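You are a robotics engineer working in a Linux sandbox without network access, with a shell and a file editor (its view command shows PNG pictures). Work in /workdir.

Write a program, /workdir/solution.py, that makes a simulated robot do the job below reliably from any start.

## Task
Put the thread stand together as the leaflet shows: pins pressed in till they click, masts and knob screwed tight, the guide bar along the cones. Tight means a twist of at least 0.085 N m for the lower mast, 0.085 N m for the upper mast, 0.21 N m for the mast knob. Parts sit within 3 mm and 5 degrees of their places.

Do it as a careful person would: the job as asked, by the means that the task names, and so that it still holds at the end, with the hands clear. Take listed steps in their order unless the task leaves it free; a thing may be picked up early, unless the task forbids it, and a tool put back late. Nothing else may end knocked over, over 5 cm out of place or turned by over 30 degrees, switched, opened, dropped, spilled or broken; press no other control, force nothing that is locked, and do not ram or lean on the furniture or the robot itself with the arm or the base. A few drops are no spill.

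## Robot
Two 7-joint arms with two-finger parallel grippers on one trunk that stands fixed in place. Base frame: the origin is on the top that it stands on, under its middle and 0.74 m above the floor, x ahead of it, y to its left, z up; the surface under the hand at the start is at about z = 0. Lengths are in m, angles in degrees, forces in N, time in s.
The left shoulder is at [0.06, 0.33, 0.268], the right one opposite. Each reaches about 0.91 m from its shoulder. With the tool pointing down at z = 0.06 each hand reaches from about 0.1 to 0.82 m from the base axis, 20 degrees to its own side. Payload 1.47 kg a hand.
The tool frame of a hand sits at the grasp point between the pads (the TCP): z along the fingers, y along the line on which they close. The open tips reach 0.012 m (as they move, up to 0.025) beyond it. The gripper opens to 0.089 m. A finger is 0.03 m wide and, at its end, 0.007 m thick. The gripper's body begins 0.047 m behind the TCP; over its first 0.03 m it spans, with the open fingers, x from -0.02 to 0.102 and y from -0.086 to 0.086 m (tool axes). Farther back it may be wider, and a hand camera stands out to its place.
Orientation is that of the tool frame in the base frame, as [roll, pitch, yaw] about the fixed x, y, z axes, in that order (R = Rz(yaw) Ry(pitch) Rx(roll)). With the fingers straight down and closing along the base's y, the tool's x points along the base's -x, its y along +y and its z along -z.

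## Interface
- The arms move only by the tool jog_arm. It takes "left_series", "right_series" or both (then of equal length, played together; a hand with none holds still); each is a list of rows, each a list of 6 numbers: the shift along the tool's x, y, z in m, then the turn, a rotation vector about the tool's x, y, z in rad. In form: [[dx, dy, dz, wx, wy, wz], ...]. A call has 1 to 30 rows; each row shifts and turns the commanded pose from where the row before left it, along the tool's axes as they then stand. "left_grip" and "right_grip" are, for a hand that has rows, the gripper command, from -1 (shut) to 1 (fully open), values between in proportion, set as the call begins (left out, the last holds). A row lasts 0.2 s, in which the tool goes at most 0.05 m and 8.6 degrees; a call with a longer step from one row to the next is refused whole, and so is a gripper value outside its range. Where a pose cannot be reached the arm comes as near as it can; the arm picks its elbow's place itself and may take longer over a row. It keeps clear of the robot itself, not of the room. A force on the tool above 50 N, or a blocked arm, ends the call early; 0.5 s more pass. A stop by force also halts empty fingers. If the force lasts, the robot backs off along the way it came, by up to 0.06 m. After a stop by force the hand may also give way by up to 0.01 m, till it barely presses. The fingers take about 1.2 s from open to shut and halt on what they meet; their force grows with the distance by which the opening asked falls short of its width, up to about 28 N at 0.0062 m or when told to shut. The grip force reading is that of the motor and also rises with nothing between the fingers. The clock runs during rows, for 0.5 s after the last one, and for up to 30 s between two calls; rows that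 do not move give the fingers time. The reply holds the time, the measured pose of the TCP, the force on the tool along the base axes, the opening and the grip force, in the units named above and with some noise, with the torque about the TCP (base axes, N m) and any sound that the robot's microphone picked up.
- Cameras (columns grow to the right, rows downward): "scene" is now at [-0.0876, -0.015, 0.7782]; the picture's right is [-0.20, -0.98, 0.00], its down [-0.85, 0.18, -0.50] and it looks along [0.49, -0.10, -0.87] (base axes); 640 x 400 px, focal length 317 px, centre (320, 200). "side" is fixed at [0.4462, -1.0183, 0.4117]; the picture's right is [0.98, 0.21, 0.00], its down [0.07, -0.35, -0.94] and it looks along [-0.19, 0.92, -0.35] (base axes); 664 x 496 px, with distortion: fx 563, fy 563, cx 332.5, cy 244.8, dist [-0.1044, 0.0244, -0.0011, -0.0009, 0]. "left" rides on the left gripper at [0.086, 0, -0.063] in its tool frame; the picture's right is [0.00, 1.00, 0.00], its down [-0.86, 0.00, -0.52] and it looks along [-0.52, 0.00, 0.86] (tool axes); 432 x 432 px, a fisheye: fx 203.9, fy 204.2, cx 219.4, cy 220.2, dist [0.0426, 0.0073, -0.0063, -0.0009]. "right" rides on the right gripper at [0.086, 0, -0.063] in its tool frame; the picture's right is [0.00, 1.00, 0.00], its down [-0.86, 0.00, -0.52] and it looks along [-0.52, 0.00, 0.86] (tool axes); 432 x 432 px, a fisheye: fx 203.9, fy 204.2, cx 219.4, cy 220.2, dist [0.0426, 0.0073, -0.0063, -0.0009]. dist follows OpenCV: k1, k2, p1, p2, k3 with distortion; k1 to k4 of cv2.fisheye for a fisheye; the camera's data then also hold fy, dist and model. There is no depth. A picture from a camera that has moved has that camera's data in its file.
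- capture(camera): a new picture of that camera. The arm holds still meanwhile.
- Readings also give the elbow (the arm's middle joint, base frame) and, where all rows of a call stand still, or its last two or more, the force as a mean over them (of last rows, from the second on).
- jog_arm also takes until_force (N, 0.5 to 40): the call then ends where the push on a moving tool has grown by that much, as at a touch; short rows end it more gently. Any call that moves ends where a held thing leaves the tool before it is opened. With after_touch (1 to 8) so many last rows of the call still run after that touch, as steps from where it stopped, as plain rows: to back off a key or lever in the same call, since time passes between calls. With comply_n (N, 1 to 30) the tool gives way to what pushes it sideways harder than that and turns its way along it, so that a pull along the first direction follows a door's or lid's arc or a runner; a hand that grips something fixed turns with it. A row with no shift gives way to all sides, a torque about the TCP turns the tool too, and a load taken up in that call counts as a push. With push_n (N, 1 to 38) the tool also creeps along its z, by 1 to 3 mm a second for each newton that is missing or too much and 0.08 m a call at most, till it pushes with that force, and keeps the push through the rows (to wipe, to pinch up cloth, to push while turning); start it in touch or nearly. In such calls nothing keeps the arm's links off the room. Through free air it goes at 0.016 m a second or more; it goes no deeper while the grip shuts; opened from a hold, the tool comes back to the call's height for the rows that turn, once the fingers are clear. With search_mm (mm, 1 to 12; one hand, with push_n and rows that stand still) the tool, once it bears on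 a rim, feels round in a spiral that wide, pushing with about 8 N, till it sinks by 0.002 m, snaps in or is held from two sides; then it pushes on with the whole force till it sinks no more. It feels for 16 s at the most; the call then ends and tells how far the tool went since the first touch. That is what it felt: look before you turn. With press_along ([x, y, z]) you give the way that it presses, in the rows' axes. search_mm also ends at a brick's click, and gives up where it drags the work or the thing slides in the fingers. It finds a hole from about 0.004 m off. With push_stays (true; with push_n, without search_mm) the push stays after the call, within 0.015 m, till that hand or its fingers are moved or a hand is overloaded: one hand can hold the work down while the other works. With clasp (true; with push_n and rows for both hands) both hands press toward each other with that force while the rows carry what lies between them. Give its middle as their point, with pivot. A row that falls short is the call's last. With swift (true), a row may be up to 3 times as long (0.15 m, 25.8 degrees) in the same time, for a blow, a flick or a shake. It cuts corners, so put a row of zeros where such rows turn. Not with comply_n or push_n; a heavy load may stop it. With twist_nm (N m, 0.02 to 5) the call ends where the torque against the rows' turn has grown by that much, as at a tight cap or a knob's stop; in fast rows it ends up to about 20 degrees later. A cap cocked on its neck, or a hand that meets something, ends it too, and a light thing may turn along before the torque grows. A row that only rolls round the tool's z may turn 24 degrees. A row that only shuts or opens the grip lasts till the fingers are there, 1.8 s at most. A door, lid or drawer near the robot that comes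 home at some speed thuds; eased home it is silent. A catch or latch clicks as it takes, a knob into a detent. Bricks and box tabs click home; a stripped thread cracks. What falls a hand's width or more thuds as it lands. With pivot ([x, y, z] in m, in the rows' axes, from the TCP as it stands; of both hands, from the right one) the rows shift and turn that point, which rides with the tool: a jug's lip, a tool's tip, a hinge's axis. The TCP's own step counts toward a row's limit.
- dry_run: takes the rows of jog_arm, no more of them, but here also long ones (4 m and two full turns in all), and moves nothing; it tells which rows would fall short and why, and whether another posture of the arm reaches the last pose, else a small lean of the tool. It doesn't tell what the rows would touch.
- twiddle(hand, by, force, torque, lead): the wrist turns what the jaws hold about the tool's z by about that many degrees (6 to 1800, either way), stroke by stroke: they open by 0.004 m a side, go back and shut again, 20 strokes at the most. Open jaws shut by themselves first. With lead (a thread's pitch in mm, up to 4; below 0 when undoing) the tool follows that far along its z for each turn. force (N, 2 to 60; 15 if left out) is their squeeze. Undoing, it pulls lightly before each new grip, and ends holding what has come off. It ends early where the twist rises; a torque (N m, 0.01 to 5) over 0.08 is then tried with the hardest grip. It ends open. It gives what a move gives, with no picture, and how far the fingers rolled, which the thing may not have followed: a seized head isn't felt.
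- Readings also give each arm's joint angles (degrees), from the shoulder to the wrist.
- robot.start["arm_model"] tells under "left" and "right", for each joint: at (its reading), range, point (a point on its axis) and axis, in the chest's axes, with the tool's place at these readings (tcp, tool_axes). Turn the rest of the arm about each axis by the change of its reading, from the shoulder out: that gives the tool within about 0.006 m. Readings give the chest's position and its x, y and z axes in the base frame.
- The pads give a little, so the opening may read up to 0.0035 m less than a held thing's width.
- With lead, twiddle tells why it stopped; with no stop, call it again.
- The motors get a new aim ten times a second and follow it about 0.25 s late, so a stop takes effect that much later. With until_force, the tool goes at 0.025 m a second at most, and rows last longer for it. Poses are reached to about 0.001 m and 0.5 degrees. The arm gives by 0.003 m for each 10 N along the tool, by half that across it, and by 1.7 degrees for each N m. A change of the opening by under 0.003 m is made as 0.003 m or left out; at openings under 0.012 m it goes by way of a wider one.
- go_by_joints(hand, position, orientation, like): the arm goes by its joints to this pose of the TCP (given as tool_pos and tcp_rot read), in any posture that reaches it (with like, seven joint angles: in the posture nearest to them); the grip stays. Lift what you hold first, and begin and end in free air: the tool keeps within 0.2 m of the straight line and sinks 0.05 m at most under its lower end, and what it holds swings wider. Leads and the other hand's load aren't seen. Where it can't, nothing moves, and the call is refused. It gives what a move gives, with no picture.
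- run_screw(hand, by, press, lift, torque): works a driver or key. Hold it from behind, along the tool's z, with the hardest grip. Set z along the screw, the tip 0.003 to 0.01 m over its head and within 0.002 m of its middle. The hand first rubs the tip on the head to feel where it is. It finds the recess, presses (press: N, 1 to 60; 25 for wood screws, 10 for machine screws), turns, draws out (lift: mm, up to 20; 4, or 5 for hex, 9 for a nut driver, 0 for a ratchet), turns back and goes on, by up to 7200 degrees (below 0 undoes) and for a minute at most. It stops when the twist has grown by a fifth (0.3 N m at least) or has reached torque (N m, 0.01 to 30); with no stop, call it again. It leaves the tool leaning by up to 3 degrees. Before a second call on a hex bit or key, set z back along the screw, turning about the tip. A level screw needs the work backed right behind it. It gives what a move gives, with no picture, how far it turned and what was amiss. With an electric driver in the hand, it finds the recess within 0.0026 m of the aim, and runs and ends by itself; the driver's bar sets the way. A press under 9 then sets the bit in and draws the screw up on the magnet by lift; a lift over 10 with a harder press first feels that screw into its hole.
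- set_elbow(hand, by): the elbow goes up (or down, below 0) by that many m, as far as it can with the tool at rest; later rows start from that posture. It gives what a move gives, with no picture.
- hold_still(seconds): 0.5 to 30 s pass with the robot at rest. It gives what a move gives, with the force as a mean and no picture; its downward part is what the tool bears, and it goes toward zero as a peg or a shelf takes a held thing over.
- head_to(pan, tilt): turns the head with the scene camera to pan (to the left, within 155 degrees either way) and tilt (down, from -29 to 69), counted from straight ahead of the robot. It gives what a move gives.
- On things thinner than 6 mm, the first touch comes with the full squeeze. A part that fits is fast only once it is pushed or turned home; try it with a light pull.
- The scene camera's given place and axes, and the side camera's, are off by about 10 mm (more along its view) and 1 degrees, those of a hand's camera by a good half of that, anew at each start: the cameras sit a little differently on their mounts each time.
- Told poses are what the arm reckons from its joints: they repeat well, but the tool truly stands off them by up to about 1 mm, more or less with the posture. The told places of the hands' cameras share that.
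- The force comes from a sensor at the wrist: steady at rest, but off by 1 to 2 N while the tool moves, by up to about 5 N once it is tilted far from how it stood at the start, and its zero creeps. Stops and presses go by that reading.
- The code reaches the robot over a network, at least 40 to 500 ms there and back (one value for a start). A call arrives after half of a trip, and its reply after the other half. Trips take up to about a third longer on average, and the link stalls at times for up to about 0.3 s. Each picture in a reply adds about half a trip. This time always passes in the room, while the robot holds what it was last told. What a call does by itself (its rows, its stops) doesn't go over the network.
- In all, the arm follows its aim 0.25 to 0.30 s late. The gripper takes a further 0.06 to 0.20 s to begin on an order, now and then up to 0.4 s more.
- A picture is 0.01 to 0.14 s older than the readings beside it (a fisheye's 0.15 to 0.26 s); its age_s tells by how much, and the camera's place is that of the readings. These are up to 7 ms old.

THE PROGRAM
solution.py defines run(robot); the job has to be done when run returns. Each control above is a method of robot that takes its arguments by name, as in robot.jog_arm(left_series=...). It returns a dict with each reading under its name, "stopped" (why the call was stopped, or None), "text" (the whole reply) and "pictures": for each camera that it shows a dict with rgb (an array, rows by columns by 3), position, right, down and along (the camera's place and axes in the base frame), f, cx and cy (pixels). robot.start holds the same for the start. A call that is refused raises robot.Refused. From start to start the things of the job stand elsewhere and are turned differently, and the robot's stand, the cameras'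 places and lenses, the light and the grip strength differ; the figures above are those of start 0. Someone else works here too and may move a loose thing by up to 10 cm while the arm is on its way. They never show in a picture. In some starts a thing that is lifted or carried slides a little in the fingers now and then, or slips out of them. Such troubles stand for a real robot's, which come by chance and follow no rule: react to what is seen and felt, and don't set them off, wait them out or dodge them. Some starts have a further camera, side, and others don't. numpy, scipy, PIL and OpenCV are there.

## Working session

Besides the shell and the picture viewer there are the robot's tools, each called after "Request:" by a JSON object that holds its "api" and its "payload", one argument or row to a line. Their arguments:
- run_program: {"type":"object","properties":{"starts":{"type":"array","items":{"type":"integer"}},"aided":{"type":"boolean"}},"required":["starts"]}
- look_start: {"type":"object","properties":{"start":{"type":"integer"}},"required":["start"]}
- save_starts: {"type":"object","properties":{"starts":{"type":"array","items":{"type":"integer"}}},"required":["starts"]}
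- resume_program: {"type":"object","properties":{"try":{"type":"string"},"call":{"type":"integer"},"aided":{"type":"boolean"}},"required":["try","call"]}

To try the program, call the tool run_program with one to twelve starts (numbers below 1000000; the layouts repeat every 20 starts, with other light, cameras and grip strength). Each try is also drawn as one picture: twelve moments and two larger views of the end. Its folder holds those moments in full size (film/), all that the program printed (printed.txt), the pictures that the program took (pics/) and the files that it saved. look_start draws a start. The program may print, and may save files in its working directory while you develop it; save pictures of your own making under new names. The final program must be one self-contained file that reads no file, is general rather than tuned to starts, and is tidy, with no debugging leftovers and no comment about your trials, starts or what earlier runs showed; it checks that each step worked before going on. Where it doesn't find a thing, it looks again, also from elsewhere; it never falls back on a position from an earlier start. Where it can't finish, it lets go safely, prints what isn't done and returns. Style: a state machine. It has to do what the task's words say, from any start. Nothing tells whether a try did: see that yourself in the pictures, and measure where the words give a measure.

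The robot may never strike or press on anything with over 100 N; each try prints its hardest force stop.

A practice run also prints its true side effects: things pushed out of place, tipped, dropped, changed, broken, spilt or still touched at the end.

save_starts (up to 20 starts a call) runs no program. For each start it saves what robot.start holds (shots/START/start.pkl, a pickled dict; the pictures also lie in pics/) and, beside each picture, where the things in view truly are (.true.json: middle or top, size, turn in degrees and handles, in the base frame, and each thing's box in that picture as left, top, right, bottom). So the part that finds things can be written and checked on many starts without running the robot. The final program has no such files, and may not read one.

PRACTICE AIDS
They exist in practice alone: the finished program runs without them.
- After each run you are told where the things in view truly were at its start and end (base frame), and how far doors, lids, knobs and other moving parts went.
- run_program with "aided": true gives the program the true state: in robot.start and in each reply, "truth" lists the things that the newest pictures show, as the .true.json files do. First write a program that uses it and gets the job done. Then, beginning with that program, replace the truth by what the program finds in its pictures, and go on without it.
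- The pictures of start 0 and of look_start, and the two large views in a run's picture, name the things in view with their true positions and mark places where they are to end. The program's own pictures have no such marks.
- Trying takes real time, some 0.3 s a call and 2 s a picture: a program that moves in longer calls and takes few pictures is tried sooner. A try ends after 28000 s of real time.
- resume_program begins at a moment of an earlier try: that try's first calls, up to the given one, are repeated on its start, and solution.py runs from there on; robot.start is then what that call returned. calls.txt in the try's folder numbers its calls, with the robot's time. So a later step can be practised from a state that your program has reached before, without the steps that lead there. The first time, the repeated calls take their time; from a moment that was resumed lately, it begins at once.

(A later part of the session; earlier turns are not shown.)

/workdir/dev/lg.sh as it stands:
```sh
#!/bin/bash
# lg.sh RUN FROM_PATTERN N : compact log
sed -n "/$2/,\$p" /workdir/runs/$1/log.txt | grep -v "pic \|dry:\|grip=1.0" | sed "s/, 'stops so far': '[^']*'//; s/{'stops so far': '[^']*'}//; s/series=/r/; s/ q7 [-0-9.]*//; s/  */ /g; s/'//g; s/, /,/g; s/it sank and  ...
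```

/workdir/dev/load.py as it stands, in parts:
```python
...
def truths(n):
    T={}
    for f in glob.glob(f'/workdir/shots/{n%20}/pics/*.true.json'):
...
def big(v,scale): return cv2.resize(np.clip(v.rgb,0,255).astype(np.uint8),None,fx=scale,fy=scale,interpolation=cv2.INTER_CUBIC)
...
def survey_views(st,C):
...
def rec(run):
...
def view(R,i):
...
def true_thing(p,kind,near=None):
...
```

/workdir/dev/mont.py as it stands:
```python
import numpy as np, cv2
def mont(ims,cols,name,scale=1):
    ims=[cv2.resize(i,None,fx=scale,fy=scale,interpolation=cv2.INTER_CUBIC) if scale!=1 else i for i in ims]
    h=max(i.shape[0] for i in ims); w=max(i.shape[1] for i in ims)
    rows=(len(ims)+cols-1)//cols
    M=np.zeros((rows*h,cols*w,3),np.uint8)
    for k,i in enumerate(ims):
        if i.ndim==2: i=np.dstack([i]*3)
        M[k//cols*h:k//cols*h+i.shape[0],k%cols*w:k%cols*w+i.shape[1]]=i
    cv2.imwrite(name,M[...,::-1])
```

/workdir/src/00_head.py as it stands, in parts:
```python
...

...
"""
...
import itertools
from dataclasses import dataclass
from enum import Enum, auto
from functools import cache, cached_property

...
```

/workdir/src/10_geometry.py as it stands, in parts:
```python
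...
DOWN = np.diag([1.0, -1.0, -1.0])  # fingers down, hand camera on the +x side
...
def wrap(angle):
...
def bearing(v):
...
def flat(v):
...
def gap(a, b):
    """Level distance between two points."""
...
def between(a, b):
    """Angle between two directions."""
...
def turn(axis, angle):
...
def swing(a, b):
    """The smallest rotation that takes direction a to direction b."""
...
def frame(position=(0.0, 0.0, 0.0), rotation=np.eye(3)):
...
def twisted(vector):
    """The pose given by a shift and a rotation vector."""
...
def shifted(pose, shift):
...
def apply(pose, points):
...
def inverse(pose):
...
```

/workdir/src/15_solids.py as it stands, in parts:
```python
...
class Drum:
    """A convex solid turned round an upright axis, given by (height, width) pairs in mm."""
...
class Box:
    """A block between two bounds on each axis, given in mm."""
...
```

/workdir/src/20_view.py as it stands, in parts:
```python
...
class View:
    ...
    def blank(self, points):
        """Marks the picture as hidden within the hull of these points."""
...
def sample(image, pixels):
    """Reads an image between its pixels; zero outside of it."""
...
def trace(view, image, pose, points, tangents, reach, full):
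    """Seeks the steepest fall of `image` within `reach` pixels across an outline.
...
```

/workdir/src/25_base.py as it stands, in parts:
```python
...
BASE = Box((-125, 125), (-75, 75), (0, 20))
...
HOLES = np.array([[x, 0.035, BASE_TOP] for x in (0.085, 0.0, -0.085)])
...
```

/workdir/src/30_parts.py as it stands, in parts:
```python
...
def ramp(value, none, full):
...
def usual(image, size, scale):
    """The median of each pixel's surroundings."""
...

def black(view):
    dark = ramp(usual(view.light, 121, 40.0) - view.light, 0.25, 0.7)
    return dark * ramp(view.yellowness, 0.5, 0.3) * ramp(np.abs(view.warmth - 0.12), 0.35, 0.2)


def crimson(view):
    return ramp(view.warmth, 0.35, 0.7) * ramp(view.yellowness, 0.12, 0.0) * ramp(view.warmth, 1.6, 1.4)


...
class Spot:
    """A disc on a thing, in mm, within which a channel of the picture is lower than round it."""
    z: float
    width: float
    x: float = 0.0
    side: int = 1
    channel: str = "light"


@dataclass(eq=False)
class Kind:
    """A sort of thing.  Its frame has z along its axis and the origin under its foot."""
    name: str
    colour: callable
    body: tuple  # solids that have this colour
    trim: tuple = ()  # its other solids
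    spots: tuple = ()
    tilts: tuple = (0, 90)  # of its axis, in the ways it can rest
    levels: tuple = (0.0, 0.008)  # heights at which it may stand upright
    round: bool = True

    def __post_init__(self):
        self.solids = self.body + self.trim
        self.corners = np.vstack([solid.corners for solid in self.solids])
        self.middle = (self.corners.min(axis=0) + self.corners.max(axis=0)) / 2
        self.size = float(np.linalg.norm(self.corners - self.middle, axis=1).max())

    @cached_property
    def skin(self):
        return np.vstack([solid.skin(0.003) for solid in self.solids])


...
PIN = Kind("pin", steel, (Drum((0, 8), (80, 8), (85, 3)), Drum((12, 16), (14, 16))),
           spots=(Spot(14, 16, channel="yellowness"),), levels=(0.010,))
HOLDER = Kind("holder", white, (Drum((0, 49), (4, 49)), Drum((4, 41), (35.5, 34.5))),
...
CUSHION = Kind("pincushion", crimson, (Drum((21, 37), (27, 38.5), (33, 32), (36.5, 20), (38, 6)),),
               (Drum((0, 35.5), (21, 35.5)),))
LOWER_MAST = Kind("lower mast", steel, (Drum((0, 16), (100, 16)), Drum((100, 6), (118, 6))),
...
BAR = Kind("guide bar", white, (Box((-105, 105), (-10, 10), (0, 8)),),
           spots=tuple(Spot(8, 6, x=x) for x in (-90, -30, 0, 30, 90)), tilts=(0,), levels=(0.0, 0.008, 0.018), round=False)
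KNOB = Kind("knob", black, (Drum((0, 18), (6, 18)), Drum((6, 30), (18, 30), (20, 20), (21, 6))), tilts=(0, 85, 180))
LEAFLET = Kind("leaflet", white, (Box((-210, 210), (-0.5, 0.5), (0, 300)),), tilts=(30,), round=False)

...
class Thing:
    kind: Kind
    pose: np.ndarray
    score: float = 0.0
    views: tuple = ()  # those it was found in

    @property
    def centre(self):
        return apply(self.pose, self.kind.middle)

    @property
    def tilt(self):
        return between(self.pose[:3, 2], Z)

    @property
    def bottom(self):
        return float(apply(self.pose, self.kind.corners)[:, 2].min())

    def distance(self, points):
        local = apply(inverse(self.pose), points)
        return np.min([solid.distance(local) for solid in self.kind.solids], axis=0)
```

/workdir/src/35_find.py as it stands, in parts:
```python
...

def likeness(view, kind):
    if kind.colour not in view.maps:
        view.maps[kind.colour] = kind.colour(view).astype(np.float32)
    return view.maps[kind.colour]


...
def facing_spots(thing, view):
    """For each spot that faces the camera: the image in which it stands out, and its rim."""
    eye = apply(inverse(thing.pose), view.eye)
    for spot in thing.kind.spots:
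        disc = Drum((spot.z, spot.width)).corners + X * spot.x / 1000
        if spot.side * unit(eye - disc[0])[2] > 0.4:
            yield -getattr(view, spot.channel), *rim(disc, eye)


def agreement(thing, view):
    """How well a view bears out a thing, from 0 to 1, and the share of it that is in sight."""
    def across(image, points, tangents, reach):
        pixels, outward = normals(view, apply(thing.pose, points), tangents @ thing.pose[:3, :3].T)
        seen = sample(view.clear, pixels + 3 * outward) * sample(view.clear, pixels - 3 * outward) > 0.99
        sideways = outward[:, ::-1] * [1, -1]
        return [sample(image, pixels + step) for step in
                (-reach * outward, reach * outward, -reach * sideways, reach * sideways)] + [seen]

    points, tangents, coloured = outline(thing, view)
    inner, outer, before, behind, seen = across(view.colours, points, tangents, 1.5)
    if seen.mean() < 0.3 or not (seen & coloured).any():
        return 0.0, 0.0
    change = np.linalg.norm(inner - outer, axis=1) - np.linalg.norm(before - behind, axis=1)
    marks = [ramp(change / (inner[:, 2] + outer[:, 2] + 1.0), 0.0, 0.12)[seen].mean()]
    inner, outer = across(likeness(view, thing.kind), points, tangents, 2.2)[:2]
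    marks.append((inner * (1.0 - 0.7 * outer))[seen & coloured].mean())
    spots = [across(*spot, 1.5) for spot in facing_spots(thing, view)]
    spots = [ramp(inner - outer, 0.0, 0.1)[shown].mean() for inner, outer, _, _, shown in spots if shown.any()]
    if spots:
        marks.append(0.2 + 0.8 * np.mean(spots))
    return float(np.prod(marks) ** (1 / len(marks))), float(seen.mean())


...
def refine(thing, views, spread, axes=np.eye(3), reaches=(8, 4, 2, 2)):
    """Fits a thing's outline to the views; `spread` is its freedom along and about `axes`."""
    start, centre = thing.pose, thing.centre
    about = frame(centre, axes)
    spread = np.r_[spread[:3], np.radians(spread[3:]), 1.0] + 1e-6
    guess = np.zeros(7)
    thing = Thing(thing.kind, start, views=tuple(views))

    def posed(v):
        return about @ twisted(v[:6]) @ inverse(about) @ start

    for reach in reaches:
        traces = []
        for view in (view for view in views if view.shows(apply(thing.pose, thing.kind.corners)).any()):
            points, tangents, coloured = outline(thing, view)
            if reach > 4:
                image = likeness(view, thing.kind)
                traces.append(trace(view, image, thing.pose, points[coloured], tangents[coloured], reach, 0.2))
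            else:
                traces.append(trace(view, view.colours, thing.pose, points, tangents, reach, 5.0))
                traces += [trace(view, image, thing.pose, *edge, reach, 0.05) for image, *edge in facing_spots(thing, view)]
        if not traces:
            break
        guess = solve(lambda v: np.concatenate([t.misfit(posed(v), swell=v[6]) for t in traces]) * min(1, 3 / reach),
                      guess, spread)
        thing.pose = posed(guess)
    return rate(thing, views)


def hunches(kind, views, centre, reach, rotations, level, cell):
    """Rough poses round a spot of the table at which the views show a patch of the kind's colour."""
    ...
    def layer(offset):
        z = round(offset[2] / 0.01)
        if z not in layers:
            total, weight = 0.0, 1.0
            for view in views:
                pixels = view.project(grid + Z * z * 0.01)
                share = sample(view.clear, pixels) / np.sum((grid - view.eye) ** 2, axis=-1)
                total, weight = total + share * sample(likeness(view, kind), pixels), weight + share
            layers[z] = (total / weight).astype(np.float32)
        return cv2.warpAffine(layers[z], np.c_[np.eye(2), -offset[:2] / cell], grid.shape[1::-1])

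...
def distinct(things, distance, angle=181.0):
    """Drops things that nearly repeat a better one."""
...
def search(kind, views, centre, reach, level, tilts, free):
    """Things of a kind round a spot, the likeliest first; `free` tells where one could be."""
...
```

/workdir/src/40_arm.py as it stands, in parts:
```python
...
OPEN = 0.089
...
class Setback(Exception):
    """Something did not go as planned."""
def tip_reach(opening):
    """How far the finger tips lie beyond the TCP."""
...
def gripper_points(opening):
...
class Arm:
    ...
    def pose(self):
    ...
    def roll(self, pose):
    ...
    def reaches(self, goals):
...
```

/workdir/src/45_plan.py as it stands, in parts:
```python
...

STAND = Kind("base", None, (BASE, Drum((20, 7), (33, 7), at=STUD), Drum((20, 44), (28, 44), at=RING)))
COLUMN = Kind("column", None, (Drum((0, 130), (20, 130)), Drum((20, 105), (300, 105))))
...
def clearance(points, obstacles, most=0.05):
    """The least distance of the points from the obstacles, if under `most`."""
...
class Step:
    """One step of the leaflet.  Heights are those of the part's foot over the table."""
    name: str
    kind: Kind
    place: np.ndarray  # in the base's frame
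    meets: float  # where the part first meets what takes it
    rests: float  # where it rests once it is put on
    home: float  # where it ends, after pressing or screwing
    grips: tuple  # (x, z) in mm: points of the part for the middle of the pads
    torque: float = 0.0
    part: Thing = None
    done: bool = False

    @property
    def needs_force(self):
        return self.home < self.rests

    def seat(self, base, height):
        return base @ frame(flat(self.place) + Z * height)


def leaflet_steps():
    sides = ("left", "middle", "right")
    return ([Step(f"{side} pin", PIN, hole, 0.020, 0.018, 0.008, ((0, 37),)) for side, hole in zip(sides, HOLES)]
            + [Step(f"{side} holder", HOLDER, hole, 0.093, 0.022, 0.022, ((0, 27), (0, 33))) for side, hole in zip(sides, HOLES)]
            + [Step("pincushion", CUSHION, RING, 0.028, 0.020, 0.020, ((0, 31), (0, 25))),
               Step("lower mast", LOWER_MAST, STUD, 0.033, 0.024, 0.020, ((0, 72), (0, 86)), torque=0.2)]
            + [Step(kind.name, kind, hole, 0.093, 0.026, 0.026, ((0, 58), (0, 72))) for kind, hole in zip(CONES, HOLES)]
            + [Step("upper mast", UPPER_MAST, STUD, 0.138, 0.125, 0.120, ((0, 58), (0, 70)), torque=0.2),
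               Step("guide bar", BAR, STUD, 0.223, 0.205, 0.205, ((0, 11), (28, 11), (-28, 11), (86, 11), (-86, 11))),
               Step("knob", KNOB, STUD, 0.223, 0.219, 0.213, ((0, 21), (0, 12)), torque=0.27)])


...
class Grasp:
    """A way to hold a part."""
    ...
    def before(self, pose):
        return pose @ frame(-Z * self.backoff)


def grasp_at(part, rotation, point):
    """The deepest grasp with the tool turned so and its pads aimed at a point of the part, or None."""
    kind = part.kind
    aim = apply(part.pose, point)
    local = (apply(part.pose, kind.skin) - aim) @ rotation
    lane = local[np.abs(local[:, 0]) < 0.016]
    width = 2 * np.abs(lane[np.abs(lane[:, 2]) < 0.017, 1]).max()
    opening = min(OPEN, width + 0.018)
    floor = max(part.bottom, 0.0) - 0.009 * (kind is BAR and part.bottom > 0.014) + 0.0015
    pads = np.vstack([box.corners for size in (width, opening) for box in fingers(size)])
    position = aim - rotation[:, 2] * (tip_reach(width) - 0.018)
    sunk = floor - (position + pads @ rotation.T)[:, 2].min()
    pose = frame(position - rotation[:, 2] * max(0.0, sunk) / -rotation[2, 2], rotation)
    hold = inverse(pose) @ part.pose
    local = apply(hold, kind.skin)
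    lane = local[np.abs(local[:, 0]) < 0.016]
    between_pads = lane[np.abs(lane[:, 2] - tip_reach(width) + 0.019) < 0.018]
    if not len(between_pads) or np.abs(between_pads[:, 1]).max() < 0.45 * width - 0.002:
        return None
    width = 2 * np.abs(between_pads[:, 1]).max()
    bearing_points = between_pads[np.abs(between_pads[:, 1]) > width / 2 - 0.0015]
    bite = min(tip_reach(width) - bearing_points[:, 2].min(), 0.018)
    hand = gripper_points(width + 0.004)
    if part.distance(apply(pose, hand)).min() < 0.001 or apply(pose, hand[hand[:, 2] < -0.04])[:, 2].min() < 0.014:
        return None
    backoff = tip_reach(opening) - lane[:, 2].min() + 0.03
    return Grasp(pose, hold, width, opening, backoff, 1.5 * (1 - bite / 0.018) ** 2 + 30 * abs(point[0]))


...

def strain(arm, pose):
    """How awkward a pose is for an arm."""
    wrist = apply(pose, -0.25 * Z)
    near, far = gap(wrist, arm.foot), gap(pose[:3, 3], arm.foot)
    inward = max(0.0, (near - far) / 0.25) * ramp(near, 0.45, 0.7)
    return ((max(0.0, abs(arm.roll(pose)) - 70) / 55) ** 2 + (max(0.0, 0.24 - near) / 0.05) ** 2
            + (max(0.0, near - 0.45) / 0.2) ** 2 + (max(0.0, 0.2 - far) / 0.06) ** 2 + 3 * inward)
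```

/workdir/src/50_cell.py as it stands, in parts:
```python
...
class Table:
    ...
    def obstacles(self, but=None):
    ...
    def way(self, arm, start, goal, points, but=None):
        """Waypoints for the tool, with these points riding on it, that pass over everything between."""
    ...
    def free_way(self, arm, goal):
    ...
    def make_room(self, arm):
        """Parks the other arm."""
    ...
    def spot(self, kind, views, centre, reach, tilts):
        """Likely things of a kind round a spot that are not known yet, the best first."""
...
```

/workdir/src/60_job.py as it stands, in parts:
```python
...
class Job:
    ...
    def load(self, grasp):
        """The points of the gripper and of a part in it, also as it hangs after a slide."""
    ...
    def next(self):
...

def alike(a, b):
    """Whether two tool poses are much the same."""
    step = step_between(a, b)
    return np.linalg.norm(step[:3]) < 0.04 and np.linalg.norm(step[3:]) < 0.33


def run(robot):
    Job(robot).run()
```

```bash
cd /workdir
python3 - <<'E'
def sub(f,a,b):
    s=open(f).read(); assert a in s,(f,a); open(f,'w').write(s.replace(a,b))
f='src/30_parts.py'
sub(f,'''def black(view):
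    dark = ramp(usual(view.light, 121, 40.0) - view.light, 0.25, 0.7)
    return dark * ramp(view.yellowness, 0.5, 0.3) * ramp(np.abs(view.warmth - 0.12), 0.35, 0.2)


def crimson(view):
    return ramp(view.warmth, 0.35, 0.7) * ramp(view.yellowness, 0.12, 0.0) * ramp(view.warmth, 1.6, 1.4)
''','''def dark(view):
    return ramp(usual(view.light, 121, 40.0) - view.light, 0.25, 0.7)


def black(view):
    return dark(view) * ramp(view.yellowness, 0.5, 0.3) * ramp(np.abs(view.warmth - 0.12), 0.35, 0.2)


def brown(view):
    return dark(view) * ramp(view.warmth, 0.3, 0.48) * ramp(view.warmth - view.yellowness, 0.7, 0.35)


def crimson(view):
    return ramp(view.warmth - view.yellowness, 0.1, 0.55) * ramp(view.warmth, 1.9, 1.5)


def pale(view):
    return ramp(view.warmth, 0.3, 0.2) * ramp(view.warmth, -0.02, 0.04) * ramp(view.yellowness, 0.12, 0.22)
''')
sub(f,'''    trim: tuple = ()  # its other solids
''','''    trim: tuple = ()  # its other solids
    trim_colour: callable = None
''')
sub(f,'''(Drum((0, 35.5), (21, 35.5)),))''','''(Drum((0, 32), (2, 35), (21, 35.5)),), brown, tilts=(0, 87, 180))''')
sub(f,'''LEAFLET = Kind(''','''PIN_BOARD, CONE_BOARD = (Kind("board", pale, (Box((-x, x), (-y, y), (0, 8)),), round=False)
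                         for x, y in ((110, 110), (130, 120)))
LEAFLET = Kind(''')
f='src/35_find.py'
sub(f,'''def likeness(view, kind):
    if kind.colour not in view.maps:
        view.maps[kind.colour] = kind.colour(view).astype(np.float32)
    return view.maps[kind.colour]
''','''def likeness(view, colour):
    if colour not in view.maps:
        view.maps[colour] = colour(view).astype(np.float32)
    return view.maps[colour]


def patches(thing, view, coloured):
    """For each colour of a thing: where the view shows it, and which points of the outline bound it."""
    for colour, bounds in ((thing.kind.colour, coloured), (thing.kind.trim_colour, ~coloured)):
        if colour and bounds.any():
            yield likeness(view, colour), bounds
''')
sub(f,'''    inner, outer = across(likeness(view, thing.kind), points, tangents, 2.2)[:2]
    marks.append((inner * (1.0 - 0.7 * outer))[seen & coloured].mean())
''','''    depth = max(2.2, 0.09 * view.focal[0] * min(thing.kind.girth, 0.03) / np.linalg.norm(view.eye - thing.centre))
    for image, bounds in patches(thing, view, coloured):
        inner, outer = across(image, points, tangents, depth)[:2]
        if (seen & bounds).any():
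            marks.append(0.02 + 0.98 * (inner * (1.0 - 0.7 * outer))[seen & bounds].mean())
''')
sub(f,'''                image = likeness(view, thing.kind)
                traces.append(trace(view, image, thing.pose, points[coloured], tangents[coloured], reach, 0.2))
''','''                traces += [trace(view, image, thing.pose, points[bounds], tangents[bounds], reach, 0.2)
                           for image, bounds in patches(thing, view, coloured)]
''')
sub(f,'sample(likeness(view, kind), pixels)','sample(likeness(view, kind.colour), pixels)')
sub('src/30_parts.py','''        self.size = float(''','''        self.girth = float(np.ptp(self.body[0].corners[:, 1]))
        self.size = float(''')
E
cat > /tmp/t7.py <<'E'
exec(open('/workdir/dev/load.py').read())
for run in ('014_start13','014_start16','014_start5','014_start10','013_start3'):
    R=rec(run); base=R['cal']['left'][0]
    V=[view(R,i) for i,p in enumerate(R['pics']) if p['state']=='survey' and p['cam']!='scene']
    T=truths(int(run.split('start')[1])); c=np.array([t for t in T if 'cush' in t['name']][0]['centre'])
    centre=apply(base,(0.3,-.03,0)); near=sorted(V,key=lambda v:gap(v.eye,centre))[:7]
    t=time.time(); F=search(CUSHION,near,centre,.3,.004,CUSHION.tilts,lambda t:True)
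    print(run,[(round(f.score,2),round(f.tilt),np.round((f.centre-c)*1000,1)) for f in F[:3]],round(time.time()-t,1))
    print('   single',[round(agreement(Thing(CUSHION,frame(c-CUSHION.middle)),view(R,i))[0],2) for i,p in enumerate(R['pics']) if p['step']=='pincushion' and p['state'] in ('pick','find')][:8])
    for K,side,nm in ((PIN_BOARD,1,'pin board'),(CONE_BOARD,-1,'cone board')):
        t=time.time(); centre=apply(base,(0.28*side,0,0)); near=sorted(V,key=lambda v:gap(v.eye,centre))[:7]
        rough=distinct(hunches(K,near,centre,.35,[base[:3,:3]@turn(Z,y) for y in range(-20,21,5)],0,.006),.02)
        F=[refine(th,near,[.01,.01,0,0,0,3],reaches=(8,5,2)) for th in rough[:2]]
        tt=[t for t in T if t['name']==nm]
        print('  ',nm,[(round(f.score,2),np.round((f.centre-tt[0]['centre'])*1000,1) if tt else f.centre,round(bearing(f.pose[:3,0])-bearing(base[:3,0]),1)) for f in F],round(time.time()-t,1))
E
python3 /tmp/t7.py
```

```text
014_start13 [(0.85, 0, array([ 1.3, -0.5, -0. ])), (0.11, 176, array([ 227. , -158. ,   -0.9])), (0.06, 9, array([ 206.8, -187.8,   -8.8]))] 2.7
   single [0.91, 0.89, 0.87, 0.89, 0.94, 0.93, 0.86, 0.89]
   pin board [(0.32, array([ 0.45, -0.05,  0.  ]), -1.5), (0.27, array([ 0.37, -0.06,  0.  ]), -6.2)] 0.6
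   cone board [(0.24, array([ 0.45, -0.17,  0.  ]), -7.9), (0.35, array([ 0.47, -0.12,  0.  ]), -1.5)] 0.7
014_start16 [(0.89, 0, array([ 1.2,  0.7, -0. ])), (0.11, 12, array([ 159.3, -255.7,   -9. ]))] 1.9
   single [0.89, 0.9, 0.83, 0.82, 0.84, 0.86, 0.92, 0.91]
   pin board [(0.27, array([0.07, 0.16, 0.  ]), 8.8), (0.2, array([0.45, 0.16, 0.  ]), 9.2)] 0.8
   cone board [(0.54, array([-0.01, -0.12,  0.  ]), 0.2), (0.48, array([-0.02, -0.15,  0.  ]), 0.3)] 0.5
014_start5 [(0.92, 0, array([-0.4, -0.3, -0. ])), (0.09, 13, array([ 228.6, -278.1,    3.8])), (0.08, 12, array([ 223.3, -319.8,   -6.7]))] 2.0
   single []
   pin board [(0.76, array([0.3 , 0.14, 0.  ]), 0.0), (0.38, array([0.35, 0.15, 0.  ]), -0.1)] 0.4
   cone board [(0.74, array([ 0.35, -0.41,  0.  ]), -0.2), (0.52, array([ 0.38, -0.41,  0.  ]), -0.3)] 0.6
014_start10 [(0.89, 0, array([ 0.4,  0. , -0. ])), (0.11, 18, array([145.2, -54.1,   3.4])), (0.09, 9, array([ 149.9, -190.1,   -4. ]))] 3.4
   single []
   pin board [(0.43, array([0.33, 0.26, 0.  ]), 0.0), (0.18, array([0.15, 0.01, 0.  ]), -7.5)] 0.4
   cone board [(0.65, array([ 0.31, -0.3 ,  0.  ]), -0.0), (0.42, array([ 0.35, -0.3 ,  0.  ]), -0.0)] 0.6
013_start3 [(0.91, 0, array([-0.5,  0.2, -0. ])), (0.1, 18, array([ 197.2, -200.2,    3.3]))] 2.1
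   single []
   pin board [(0.82, array([ 0.4, -0.5, -7. ]), 0.0), (0.43, array([52.5, -5.5, -7. ]), -0.0)] 0.4
   cone board [(0.73, array([ 0.29, -0.4 ,  0.  ]), -0.3), (0.52, array([ 0.33, -0.4 ,  0.  ]), -0.4)] 0.5
```

```bash
cd /workdir && cat > /tmp/v3.py <<'E'
exec(open('/workdir/dev/load.py').read())
ims=[]
for run in ('014_start13','014_start16'):
    R=rec(run); I=[i for i,p in enumerate(R['pics']) if p['state']=='survey' and p['cam']!='scene']
    for i in (I[5],I[14]):
        v=view(R,i); ims+= [big(v,.75), cv2.resize((pale(v)*255).astype(np.uint8),None,fx=.75,fy=.75)]
mont(ims,4,'/tmp/a.png')
E
python3 /tmp/v3.py
```

```text
(no output)
```

View /tmp/a.png

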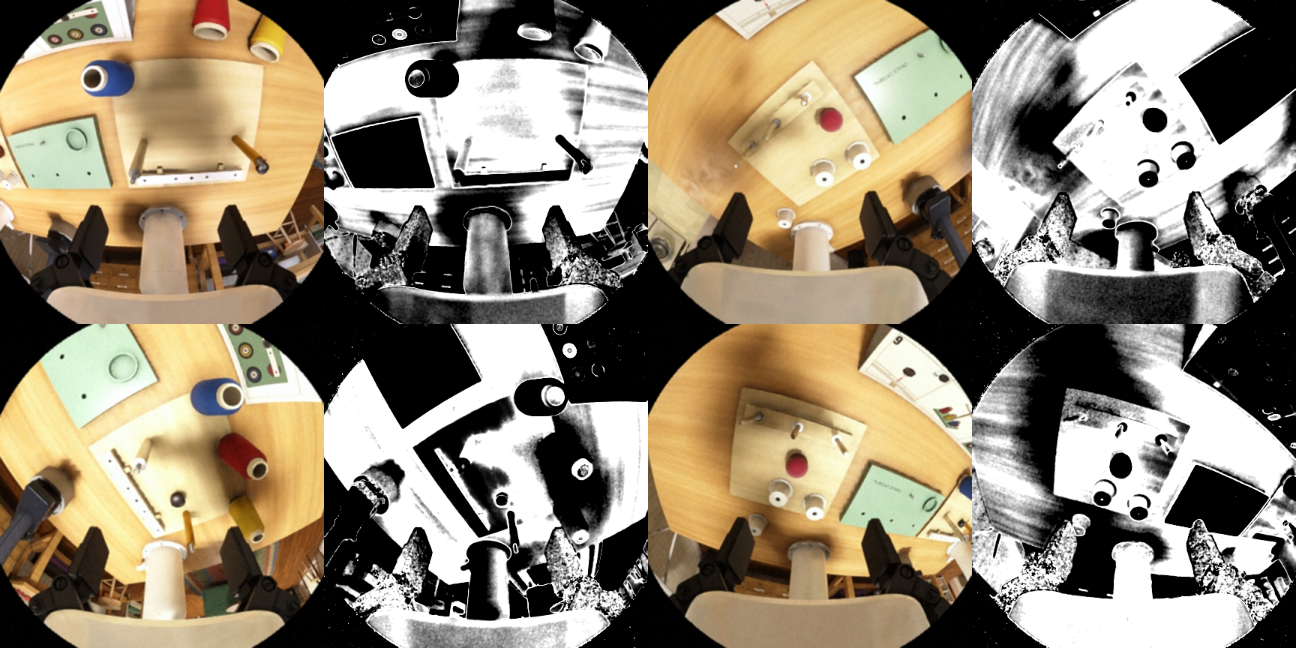

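```bash
cd /workdir && python3 - <<'E'
def sub(f,a,b):
    s=open(f).read(); assert a in s,(f,a); open(f,'w').write(s.replace(a,b))
sub('src/30_parts.py','return ramp(view.warmth, 0.3, 0.2) * ramp(view.warmth, -0.02, 0.04) * ramp(view.yellowness, 0.12, 0.22)',
 'return ramp(usual(view.warmth, 201, 300.0) - view.warmth, -0.06, 0.06) * ramp(view.warmth, -0.08, -0.04)')
E
cat > /tmp/t7.py <<'E'
exec(open('/workdir/dev/load.py').read())
C=pickle.load(open('/workdir/dev/cal.pkl','rb'))
def sets():
    for run in ('014_start13','014_start16','014_start5','014_start10','013_start3'):
        R=rec(run); yield int(run.split('start')[1]),R['cal']['left'][0],[view(R,i) for i,p in enumerate(R['pics']) if p['state']=='survey' and p['cam']!='scene']
    for st in (17,20,21,24,28,29,12,15): yield st,C[st,'left'][0],survey_views(st,C)[0]
def lin(view): return ramp(view.warmth, 0.45, 0.0) * ramp(view.warmth, -0.08, -0.04)*ramp(view.yellowness,.04,.12)
for st,base,V in sets():
    s=str(st)
    for K,side,nm in ((PIN_BOARD,1,'pin board'),(CONE_BOARD,-1,'cone board')):
      for cue in (pale,lin):
        K.colour=cue
        centre=apply(base,(0.28*side,0,0)); near=sorted(V,key=lambda v:gap(v.eye,centre))[:7]
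        rough=distinct(hunches(K,near,centre,.25,[base[:3,:3]@turn(Z,y) for y in range(-10,11,5)],0,.005),.02)
        F=sorted([refine(th,near,[.01,.01,0,0,0,3],reaches=(8,5,2)) for th in rough[:4]],key=lambda t:-t.score)
        s+=' | '+' '.join('%.2f'%f.score for f in F[:2])+(' %s'%np.round(apply(inverse(base),F[0].centre)[:2]*1000) if F else '')
    print(s)
E
python3 /tmp/t7.py
```

```text
13 | 0.80 0.51 [270. -30.] | 0.67 0.25 [270. -30.] | 0.74 0.42 [-290.  -30.] | 0.64 0.28 [-290.  -30.]
16 | 0.81 0.49 [271. -23.] | 0.69 0.21 [271. -23.] | 0.60 0.47 [-290.  -36.] | 0.29 0.28 [-444.  191.]
5 | 0.81 0.53 [270. -26.] | 0.67 0.46 [270. -26.] | 0.82 0.41 [-290.  -34.] | 0.68 0.39 [-290.  -34.]
10 | 0.77 0.49 [270. -25.] | 0.68 0.33 [270. -25.] | 0.69 0.39 [-290.  -35.] | 0.60 0.41 [-290.  -35.]
3 | 0.84 0.52 [270. -25.] | 0.68 0.31 [270. -25.] | 0.78 0.45 [-290.  -34.] | 0.66 0.48 [-290.  -34.]
17 | 0.77 0.49 [274. -25.] | 0.69 0.32 [274. -25.] | 0.66 0.41 [-293.  -34.] | 0.61 0.46 [-293.  -34.]
20 | 0.62 0.54 [274. -25.] | 0.55 0.51 [274. -25.] | 0.67 0.44 [-294.  -33.] | 0.63 0.46 [-294.  -33.]
21 | 0.71 0.48 [273. -26.] | 0.65 0.50 [273. -26.] | 0.60 0.37 [-293.  -33.] | 0.60 0.21 [-293.  -33.]
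24 | 0.74 0.42 [279. -43.] | 0.68 0.33 [279. -43.] | 0.77 0.48 [-294.  -34.] | 0.69 0.32 [-294.  -34.]
28 | 0.70 0.45 [272. -25.] | 0.69 0.50 [272. -25.] | 0.69 0.44 [-293.  -34.] | 0.66 0.53 [-293.  -34.]
29 | 0.73 0.48 [273. -24.] | 0.71 0.30 [273. -24.] | 0.66 0.45 [-293.  -35.] | 0.64 0.45 [-293.  -35.]
12 | 0.66 0.44 [270. -25.] | 0.65 0.45 [270. -25.] | 0.70 0.45 [-293.  -35.] | 0.65 0.47 [-293.  -35.]
15 | 0.70 0.70 [272. -26.] | 0.66 0.49 [272. -26.] | 0.66 0.41 [-293.  -36.] | 0.62 0.51 [-293.  -36.]
```

```bash
cd /workdir && cat > /tmp/t8.py <<'E'
exec(open('/workdir/dev/load.py').read())
def green(view): return ramp(view.warmth, 0.06, -0.04) * ramp(view.yellowness, 0.0, 0.06)
SLAB=Kind("base",green,(BASE,),round=False)
rng=np.random.default_rng(0)
for run in ('014_start13','014_start16','014_start5','014_start10'):
    R=rec(run); out=[]
    for i,p in enumerate(R['pics']):
        if p['state']=='carry' and len(out)<6:
            base=R['cal'][p['cam']][0]; v=view(R,i); st=[s for s in leaflet_steps() if s.name==p['step']][0]
            v.blank(apply(p['tool']@p['hold'],st.kind.corners))
            for s in leaflet_steps():
                if s.name==st.name: break
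                v.blank(apply(s.seat(base,s.home),s.kind.corners))
            o=''
            for d in (0,.004):
                b0=base@twisted([d,-d,0,0,0,d*4])
                f=refine(Thing(SLAB,b0),[v],[.003,.003,0,0,0,1],reaches=(12,6,3,2))
                o+=' %.2f %s %.1f'%(f.score,np.round((apply(inverse(base)@f.pose,st.place)-st.place)[:2]*1000,1),bearing((inverse(base)@f.pose)[:3,0]))
            out.append(st.name[:8]+o)
    print(run); print('\n'.join(out))
E
python3 /tmp/t8.py
```

```text
014_start13
left pin 1.00 [ 1.9 -2.1] 0.1 1.00 [ 2.  -2.1] 0.1
middle p 1.00 [-0.1  0.1] 0.0 1.00 [-0.1  0.1] 0.1
right pi 0.96 [-0.  -0.5] -0.0 0.96 [ 0.  -0.5] -0.0
right pi 0.95 [-0.2 -0.5] -0.0 0.95 [-0.2 -0.5] -0.0
left hol 0.86 [-0.6  1. ] 0.1 0.85 [-0.6  1. ] 0.1
middle h 1.00 [0.3 0.1] 0.1 1.00 [0.3 0.1] 0.1
014_start16
left pin 1.00 [-1.2  0.6] -0.0 1.00 [-1.1  0.6] -0.0
middle p 1.00 [-0.2  0.5] 0.1 1.00 [-0.2  0.5] 0.2
right pi 0.96 [ 5.4 -1.1] 0.1 0.96 [ 5.4 -1.1] 0.1
left hol 0.99 [-1.1  0.3] 0.1 0.99 [-1.1  0.3] 0.2
middle h 0.94 [-0.4 -0.2] 0.0 0.94 [-0.3 -0.2] 0.0
right ho 0.96 [ 0.2 -0.1] 0.0 0.96 [ 0.3 -0.1] 0.0
014_start5
left pin 1.00 [ 0.6 -0.5] 0.1 1.00 [ 0.7 -0.4] 0.1
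middle p 1.00 [-0.1  0.4] 0.1 1.00 [-0.1  0.4] 0.1
right pi 0.96 [0.2 0.5] 0.1 0.96 [0.2 0.5] 0.1
left hol 1.00 [-0.1 -0.2] 0.1 1.00 [-0.1 -0.2] 0.1
middle h 0.98 [0.3 0.1] 0.1 0.98 [0.3 0.1] 0.1
014_start10
left pin 0.98 [ 0.7 -0.2] -0.0 0.98 [ 0.8 -0.2] -0.0
middle p 1.00 [-0.2 -0.1] 0.1 1.00 [-0.2 -0.1] 0.1
right pi 0.96 [ 6.6 -0.2] 0.0 0.95 [ 6.7 -0.2] 0.0
right pi 0.95 [8.  1.8] -0.6 0.95 [8.  1.8] -0.5
right pi 0.94 [9.5 5.9] -1.8 0.94 [9.6 5.8] -1.8
right pi 0.99 [4.2 7. ] -2.1 0.99 [4.2 7. ] -2.1
```

```bash
cd /workdir && python3 - <<'E'
def sub(f,a,b):
    s=open(f).read(); assert a in s,(f,a); open(f,'w').write(s.replace(a,b))
f='src/30_parts.py'
sub(f,'    x: float = 0.0\n','    at: tuple = (0, 0)\n')
sub(f,'Spot(8, 6, x=x)','Spot(8, 6, (x, 0))')
sub(f,'def pale(view):','def green(view):\n    return ramp(view.warmth, 0.06, -0.04) * ramp(view.yellowness, 0.0, 0.06)\n\n\ndef pale(view):')
sub(f,'PIN_BOARD, CONE_BOARD =','SLAB = Kind("base", green, (BASE,), spots=tuple(Spot(20, 8.5, 1000 * hole) for hole in HOLES), round=False)\nPIN_BOARD, CONE_BOARD =')
sub('src/35_find.py','+ X * spot.x / 1000','+ flat(spot.at) / 1000')
E
sed -i '/^def green/d;/^SLAB/d' /tmp/t8.py; python3 /tmp/t8.py | cut -c1-40 | paste - - - -
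```

```text
014_start13	left pin 1.00 [ 1.7 -2.1] 0.1 1.00 [ 1.8	middle p 1.00 [-0.1  0.1] 0.0 1.00 [-0.1	right pi 0.97 [-0.  -0.5] -0.0 0.97 [ 0.
right pi 0.97 [-0.3 -0.5] -0.0 0.97 [-0.	left hol 0.86 [-0.6  1. ] 0.1 0.85 [-0.6	middle h 1.00 [0.3 0.1] 0.1 1.00 [0.3 0.	014_start16
left pin 1.00 [-1.1  0.6] -0.0 1.00 [-1.	middle p 1.00 [-0.2  0.5] 0.1 1.00 [-0.1	right pi 0.74 [ 5.4 -1.1] 0.1 0.74 [ 5.4	left hol 0.99 [-1.1  0.3] 0.1 0.99 [-1.1
middle h 0.94 [-0.4 -0.2] 0.0 0.94 [-0.3	right ho 0.96 [ 0.2 -0.1] 0.0 0.96 [ 0.3	014_start5	left pin 1.00 [ 0.6 -0.4] 0.1 1.00 [ 0.7
middle p 1.00 [-0.1  0.4] 0.1 1.00 [-0.1	right pi 0.98 [0.2 0.5] 0.1 0.98 [0.2 0.	left hol 1.00 [-0.1 -0.2] 0.1 1.00 [-0.1	middle h 0.98 [0.3 0.1] 0.1 0.98 [0.3 0.
014_start10	left pin 0.99 [ 0.4 -0.1] -0.0 0.99 [ 0.	middle p 1.00 [-0.2 -0.1] 0.1 1.00 [-0.2	right pi 0.61 [ 6.6 -0.2] 0.0 0.61 [ 6.6
right pi 0.64 [8.  1.8] -0.6 0.64 [8.  1	right pi 0.69 [9.5 5.9] -1.8 0.69 [9.5 5	right pi 1.00 [4.2 7. ] -2.1 1.00 [4.2 6	
```

```bash
cd /workdir && python3 - <<'E'
def sub(f,a,b):
    s=open(f).read(); assert a in s,(f,a); open(f,'w').write(s.replace(a,b))
def cut(f,a,b,new):
    s=open(f).read(); i=s.index(a); j=s.index(b,i) if b else len(s); open(f,'w').write(s[:i]+new+s[j:])
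f='src/45_plan.py'
sub(f,'STAND = Kind("base", None, (BASE, Drum(','STAND = Kind("stud and ring", None, (Drum(')
sub(f,'''@dataclass(eq=False)
class Step:''','''def sunk(points, supports):
    """How far the deepest of the points lies under the table, a board or the base."""
    return float((ground(points, supports) - points[:, 2]).max())


@dataclass(eq=False)
class Step:''')
sub(f,'0.093, 0.022, 0.022,','0.093, 0.023, 0.023,')
sub(f,'''    part: Thing = None
    done: bool = False
''','''    rolled: float = 0.0  # how far it has been screwed
    part: Thing = None  # once the step is done
''')
cut(f,'def grasp_at(','def strain(','''def grasp_at(part, rotation, point, supports):
    """The deepest grasp with the tool turned so and its pads aimed at a point of the part, or None."""
    kind = part.kind
    aim = apply(part.pose, point)
    local = (apply(part.pose, kind.skin) - aim) @ rotation
    lane = local[np.abs(local[:, 0]) < 0.016]
    width = 2 * np.abs(lane[np.abs(lane[:, 2]) < 0.017, 1]).max()
    opening = min(OPEN, width + 0.018)
    pads = np.vstack([gripper_points(width), gripper_points(opening)])
    pads = pads[pads[:, 2] > -0.02]
    pose = frame(aim - rotation[:, 2] * (tip_reach(width) - 0.018), rotation)
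    for _ in range(2):
        pose = pose @ frame(Z * max(0.0, sunk(apply(pose, pads), supports) + 0.0015) / rotation[2, 2])
    hold = inverse(pose) @ part.pose
    local = apply(hold, kind.skin)
    lane = local[np.abs(local[:, 0]) < 0.016]
    between_pads = lane[np.abs(lane[:, 2] - tip_reach(width) + 0.019) < 0.018]
    if not len(between_pads) or np.abs(between_pads[:, 1]).max() < 0.45 * width - 0.001:
        return None
    width = 2 * np.abs(between_pads[:, 1]).max()
    bearing_points = between_pads[np.abs(between_pads[:, 1]) > width / 2 - 0.001]
    bite = min(tip_reach(width) - bearing_points[:, 2].min(), 0.018)
    if bite < 0.003 or part.distance(apply(pose, gripper_points(width + 0.004))).min() < 0.001:
        return None
    backoff = tip_reach(opening) - lane[:, 2].min() + 0.03
    return Grasp(pose, hold, width, opening, backoff, 1.5 * (1 - bite / 0.018) ** 2 + 30 * abs(point[0]))


def grasps(step, part, supports, upright_only):
    """Ways to take the part, with the jaws closing across its axis and the tool leaning along it."""
    leans = (0,) if upright_only else (0, 20, 35, 50, 62, 76, 90, 120, 135, 150, 180)
    turns = range(0, 360, 15 if part.kind.round else 180)
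    level = swing(part.pose[:3, 2], Z)
    spin = turn(Z, bearing(part.pose[:3, 2]) - bearing(level @ part.pose[:3, 0])) if part.lying else np.eye(3)
    for lean, about, (rank, (x, z)) in itertools.product({*leans, *np.negative(leans)}, turns, enumerate(step.grips)):
        rotation = part.pose[:3, :3] @ spin @ turn(Z, about) @ turn(Y, lean) @ DOWN
        slant = between(rotation[:, 2], -Z)
        if slant < 66 and abs(rotation[2, 1]) < 0.55:
            grasp = grasp_at(part, rotation, np.array([x, 0, z]) / 1000, supports)
            if grasp:
                grasp.cost += (slant / 45) ** 2 + min(abs(lean) / 45, 1.5) ** 2 + 0.3 * (lean != 0) + 0.1 * rank
                grasp.cost += 3.0 * (step.needs_force and lean != 0) + 6 * abs(rotation[2, 1]) * part.lying
                yield grasp


def crowding(grasp, pose, obstacles, supports):
    """The cost of bringing the tool to a pose along its axis; infinite if it would touch something."""
    hand = gripper_points(grasp.opening)
    if max(sunk(apply(pose, hand), supports), sunk(apply(pose, hand[hand[:, 2] < -0.04]), supports) + 0.007) > 0:
        return np.inf
    sweep = np.vstack([hand - Z * back for back in np.linspace(0, grasp.backoff, 4)])
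    sweep = np.vstack([apply(pose, sweep), apply(shifted(pose, 0.04 * Z), hand), apply(shifted(pose, 0.08 * Z), hand)])
    room = clearance(sweep, obstacles, 0.014)
    return np.inf if room < 0.001 else 3.0 * (1 - room / 0.014) ** 2


def set_downs(grasp, kind, spot):
    """(tilt, tool pose) for the ways to stand or lay a held part on a level spot."""
    lean = np.degrees(np.arctan2(-grasp.hold[0, 2], -grasp.hold[2, 2]))
    lying = [side * kind.lies_at for side in (-1, 1) if kind.round]
    for tilt in [0] * (kind is not PIN) + lying:
        slant = wrap(lean + tilt)
        for yaw in range(0, 360, 30) if abs(slant) < 66 else ():
            pose = frame(rotation=turn(Z, yaw) @ turn(Y, slant) @ DOWN)
            part = Thing(kind, pose @ grasp.hold)
            lowest = min(part.bottom, apply(pose, gripper_points(grasp.opening))[:, 2].min() - 0.001)
            if part.bottom - lowest < 0.006 * (tilt != 0) + 1e-6:
                yield abs(tilt), shifted(pose, spot - flat(part.centre) - Z * lowest)


''')
s=open(f).read()
s+='''

def alike(a, b):
    """Whether two tool poses are much the same."""
    return np.linalg.norm(a[:3, 3] - b[:3, 3]) < 0.04 and np.sum(a[:3, :3] * b[:3, :3]) > 2.89


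@dataclass
class Plan:
    """Which arm takes a part, how, and where its tool goes with it."""
    arm: Arm
    grasp: Grasp
    place: np.ndarray = None
    to_seat: bool = True  # else the part is only set down where it is easier to take


class Planner:
    """Finds the cheapest plan for a part.  Each test is made only once a plan is the cheapest left."""

    def __init__(self, table, step, part, ruled_out):
        self.table, self.step, self.part, self.ruled_out = table, step, part, list(ruled_out)
        self.obstacles = table.obstacles(but=part)
        self.in_place = step.holds(part, table.base)
        self.queue, self.count = [], itertools.count()

    def offer(self, cost, test, plan):
        if cost < np.inf:
            heapq.heappush(self.queue, (cost, next(self.count), test, plan))

    def best(self):
        table = self.table
        for grasp, arm in itertools.product(grasps(self.step, self.part, table.supports, self.in_place), table.arms):
            self.offer(grasp.cost + strain(arm, grasp.pose) + 1.5 * (arm not in table.out), self.take, Plan(arm, grasp))
        while self.queue and len(self.ruled_out) < 120:
            cost, _, test, plan = heapq.heappop(self.queue)
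            poses = [pose for pose in (plan.grasp.pose, plan.place) if pose is not None]
            if not any(arm is plan.arm and alike(pose, old) for arm, old in self.ruled_out for pose in poses):
                if test(cost, plan):
                    return plan
        raise Setback(f"there is no way to take the {self.part.kind.name}")

    def take(self, cost, plan):
        cost += crowding(plan.grasp, plan.grasp.pose, self.obstacles, self.table.supports)
        if self.in_place:
            self.offer(cost, self.reach, replace(plan, place=plan.grasp.pose))
            return
        self.offer(cost + 5.0, self.aside, plan)
        if plan.grasp.lean < 95:
            self.offer(cost, self.seat, plan)

    def offer_place(self, cost, plan):
        arm = plan.arm
        self.offer(cost + strain(arm, plan.place) + abs(arm.roll(plan.place) - arm.roll(plan.grasp.pose)) / 400,
                   self.put, plan)

    def seat(self, cost, plan):
        seat = self.step.seat(self.table.base, self.step.rests)
        for yaw in range(0, 360, 15 if self.part.kind.round else 180):
            self.offer_place(cost, replace(plan, place=seat @ frame(rotation=turn(Z, yaw)) @ inverse(plan.grasp.hold)))

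    @cached_property
    def lay_bys(self):
        return self.table.lay_bys(self.part)

    def aside(self, cost, plan):
        for more, spot in self.lay_bys:
            for tilt, place in set_downs(plan.grasp, self.part.kind, spot):
                if tilt < self.part.tilt - 45 or tilt < self.part.tilt + 45 and gap(spot, self.part.centre) > 0.06:
                    top = (place @ plan.grasp.hold)[:3, 2]
                    awkward = min(between(top, flat(arm.foot - spot)) + 200 * gap(arm.foot, spot) for arm in self.table.arms)
                    self.offer_place(cost + more + (tilt > 0) * (1 + awkward / 100), replace(plan, place=place, to_seat=False))

    def put(self, cost, plan):
        self.offer(cost + crowding(plan.grasp, plan.place, self.obstacles, self.table.supports), self.reach, plan)

    def reach(self, cost, plan):
        table, arm, grasp = self.table, plan.arm, plan.grasp
        table.make_room(arm)
        there = table.free_way(arm, grasp.before(grasp.pose)) + [grasp.pose]
        onward = table.way(arm, grasp.pose, shifted(plan.place, 0.06 * Z), grasp.load(self.part.kind), self.part)
        if arm.reaches(there + onward + [plan.place]):
            return True
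        self.ruled_out.append((arm, plan.place if arm.reaches(there) else grasp.pose))
        return False
'''
open(f,'w').write(s)
sub(f,'''        return base @ frame(flat(self.place) + Z * height)
''','''        return base @ frame(flat(self.place) + Z * height)

    def holds(self, thing, base):
        """Whether a thing stands in this place, though perhaps not home."""
        foot = apply(inverse(self.seat(base, self.rests)), thing.pose[:3, 3])
        askew = not thing.kind.round and abs(thing.pose[:3, 0] @ base[:3, 1]) > 0.06
        return gap(foot, 0 * Z) < 0.004 and self.home - self.rests - 0.006 < foot[2] < 0.005 and thing.tilt < 8 and not askew
''')
sub(f,'''        return pose @ frame(-Z * self.backoff)
''','''        return pose @ frame(-Z * self.backoff)

    def load(self, kind):
        """The points of the gripper and of the part in it, also as it hangs after a slide."""
        part = apply(self.hold, kind.skin[::7])
        return np.vstack([gripper_points(self.width), part, part + 0.02 * Z])
''')
sub('src/00_head.py','import dataclass\n','import dataclass, replace\n')
f='src/30_parts.py'
sub(f,'''    @property
    def bottom(self):''','''    @property
    def lying(self):
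        return 30 < self.tilt < 150

    @property
    def bottom(self):''')
sub(f,'''        self.girth =''','''        self.lies_at = min(self.tilts, key=lambda tilt: abs(tilt - 90))
        self.girth =''')
s=open(f).read()
s+='''

def ground(points, supports):
    """The height of the table, a board or the base under each point, or close beside it."""
    height = np.zeros(len(points))
    for support in supports:
        corner = support.kind.corners.max(axis=0)
        over = np.all(np.abs(apply(inverse(support.pose), points)[:, :2]) < corner[:2] + 0.002, axis=1)
        height = np.maximum(height, over * corner[2])
    return height
'''
open(f,'w').write(s)
sub(f,'''channel="yellowness"),), levels=(0.010,))''','''channel="yellowness"),), tilts=(0, 94), levels=(0.010, 0.008, 0.018))''')
E
grep -n "levels" src/*.py
```

```text
src/30_parts.py:85:    levels: tuple = (0.0, 0.008)  # heights at which it may stand upright
src/30_parts.py:108:           spots=(Spot(14, 16, channel="yellowness"),), tilts=(0, 94), levels=(0.010, 0.008, 0.018))
src/30_parts.py:118:           spots=tuple(Spot(8, 6, (x, 0)) for x in (-90, -30, 0, 30, 90)), tilts=(0,), levels=(0.0, 0.008, 0.018), round=False)
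src/35_find.py:154:    level = min((*kind.levels, BASE_TOP), key=lambda z: abs(z - pose[2, 3]))
src/50_cell.py:122:        found = search(kind, views, centre, reach, np.mean(kind.levels[-2:]), tilts, self.could_be)
```

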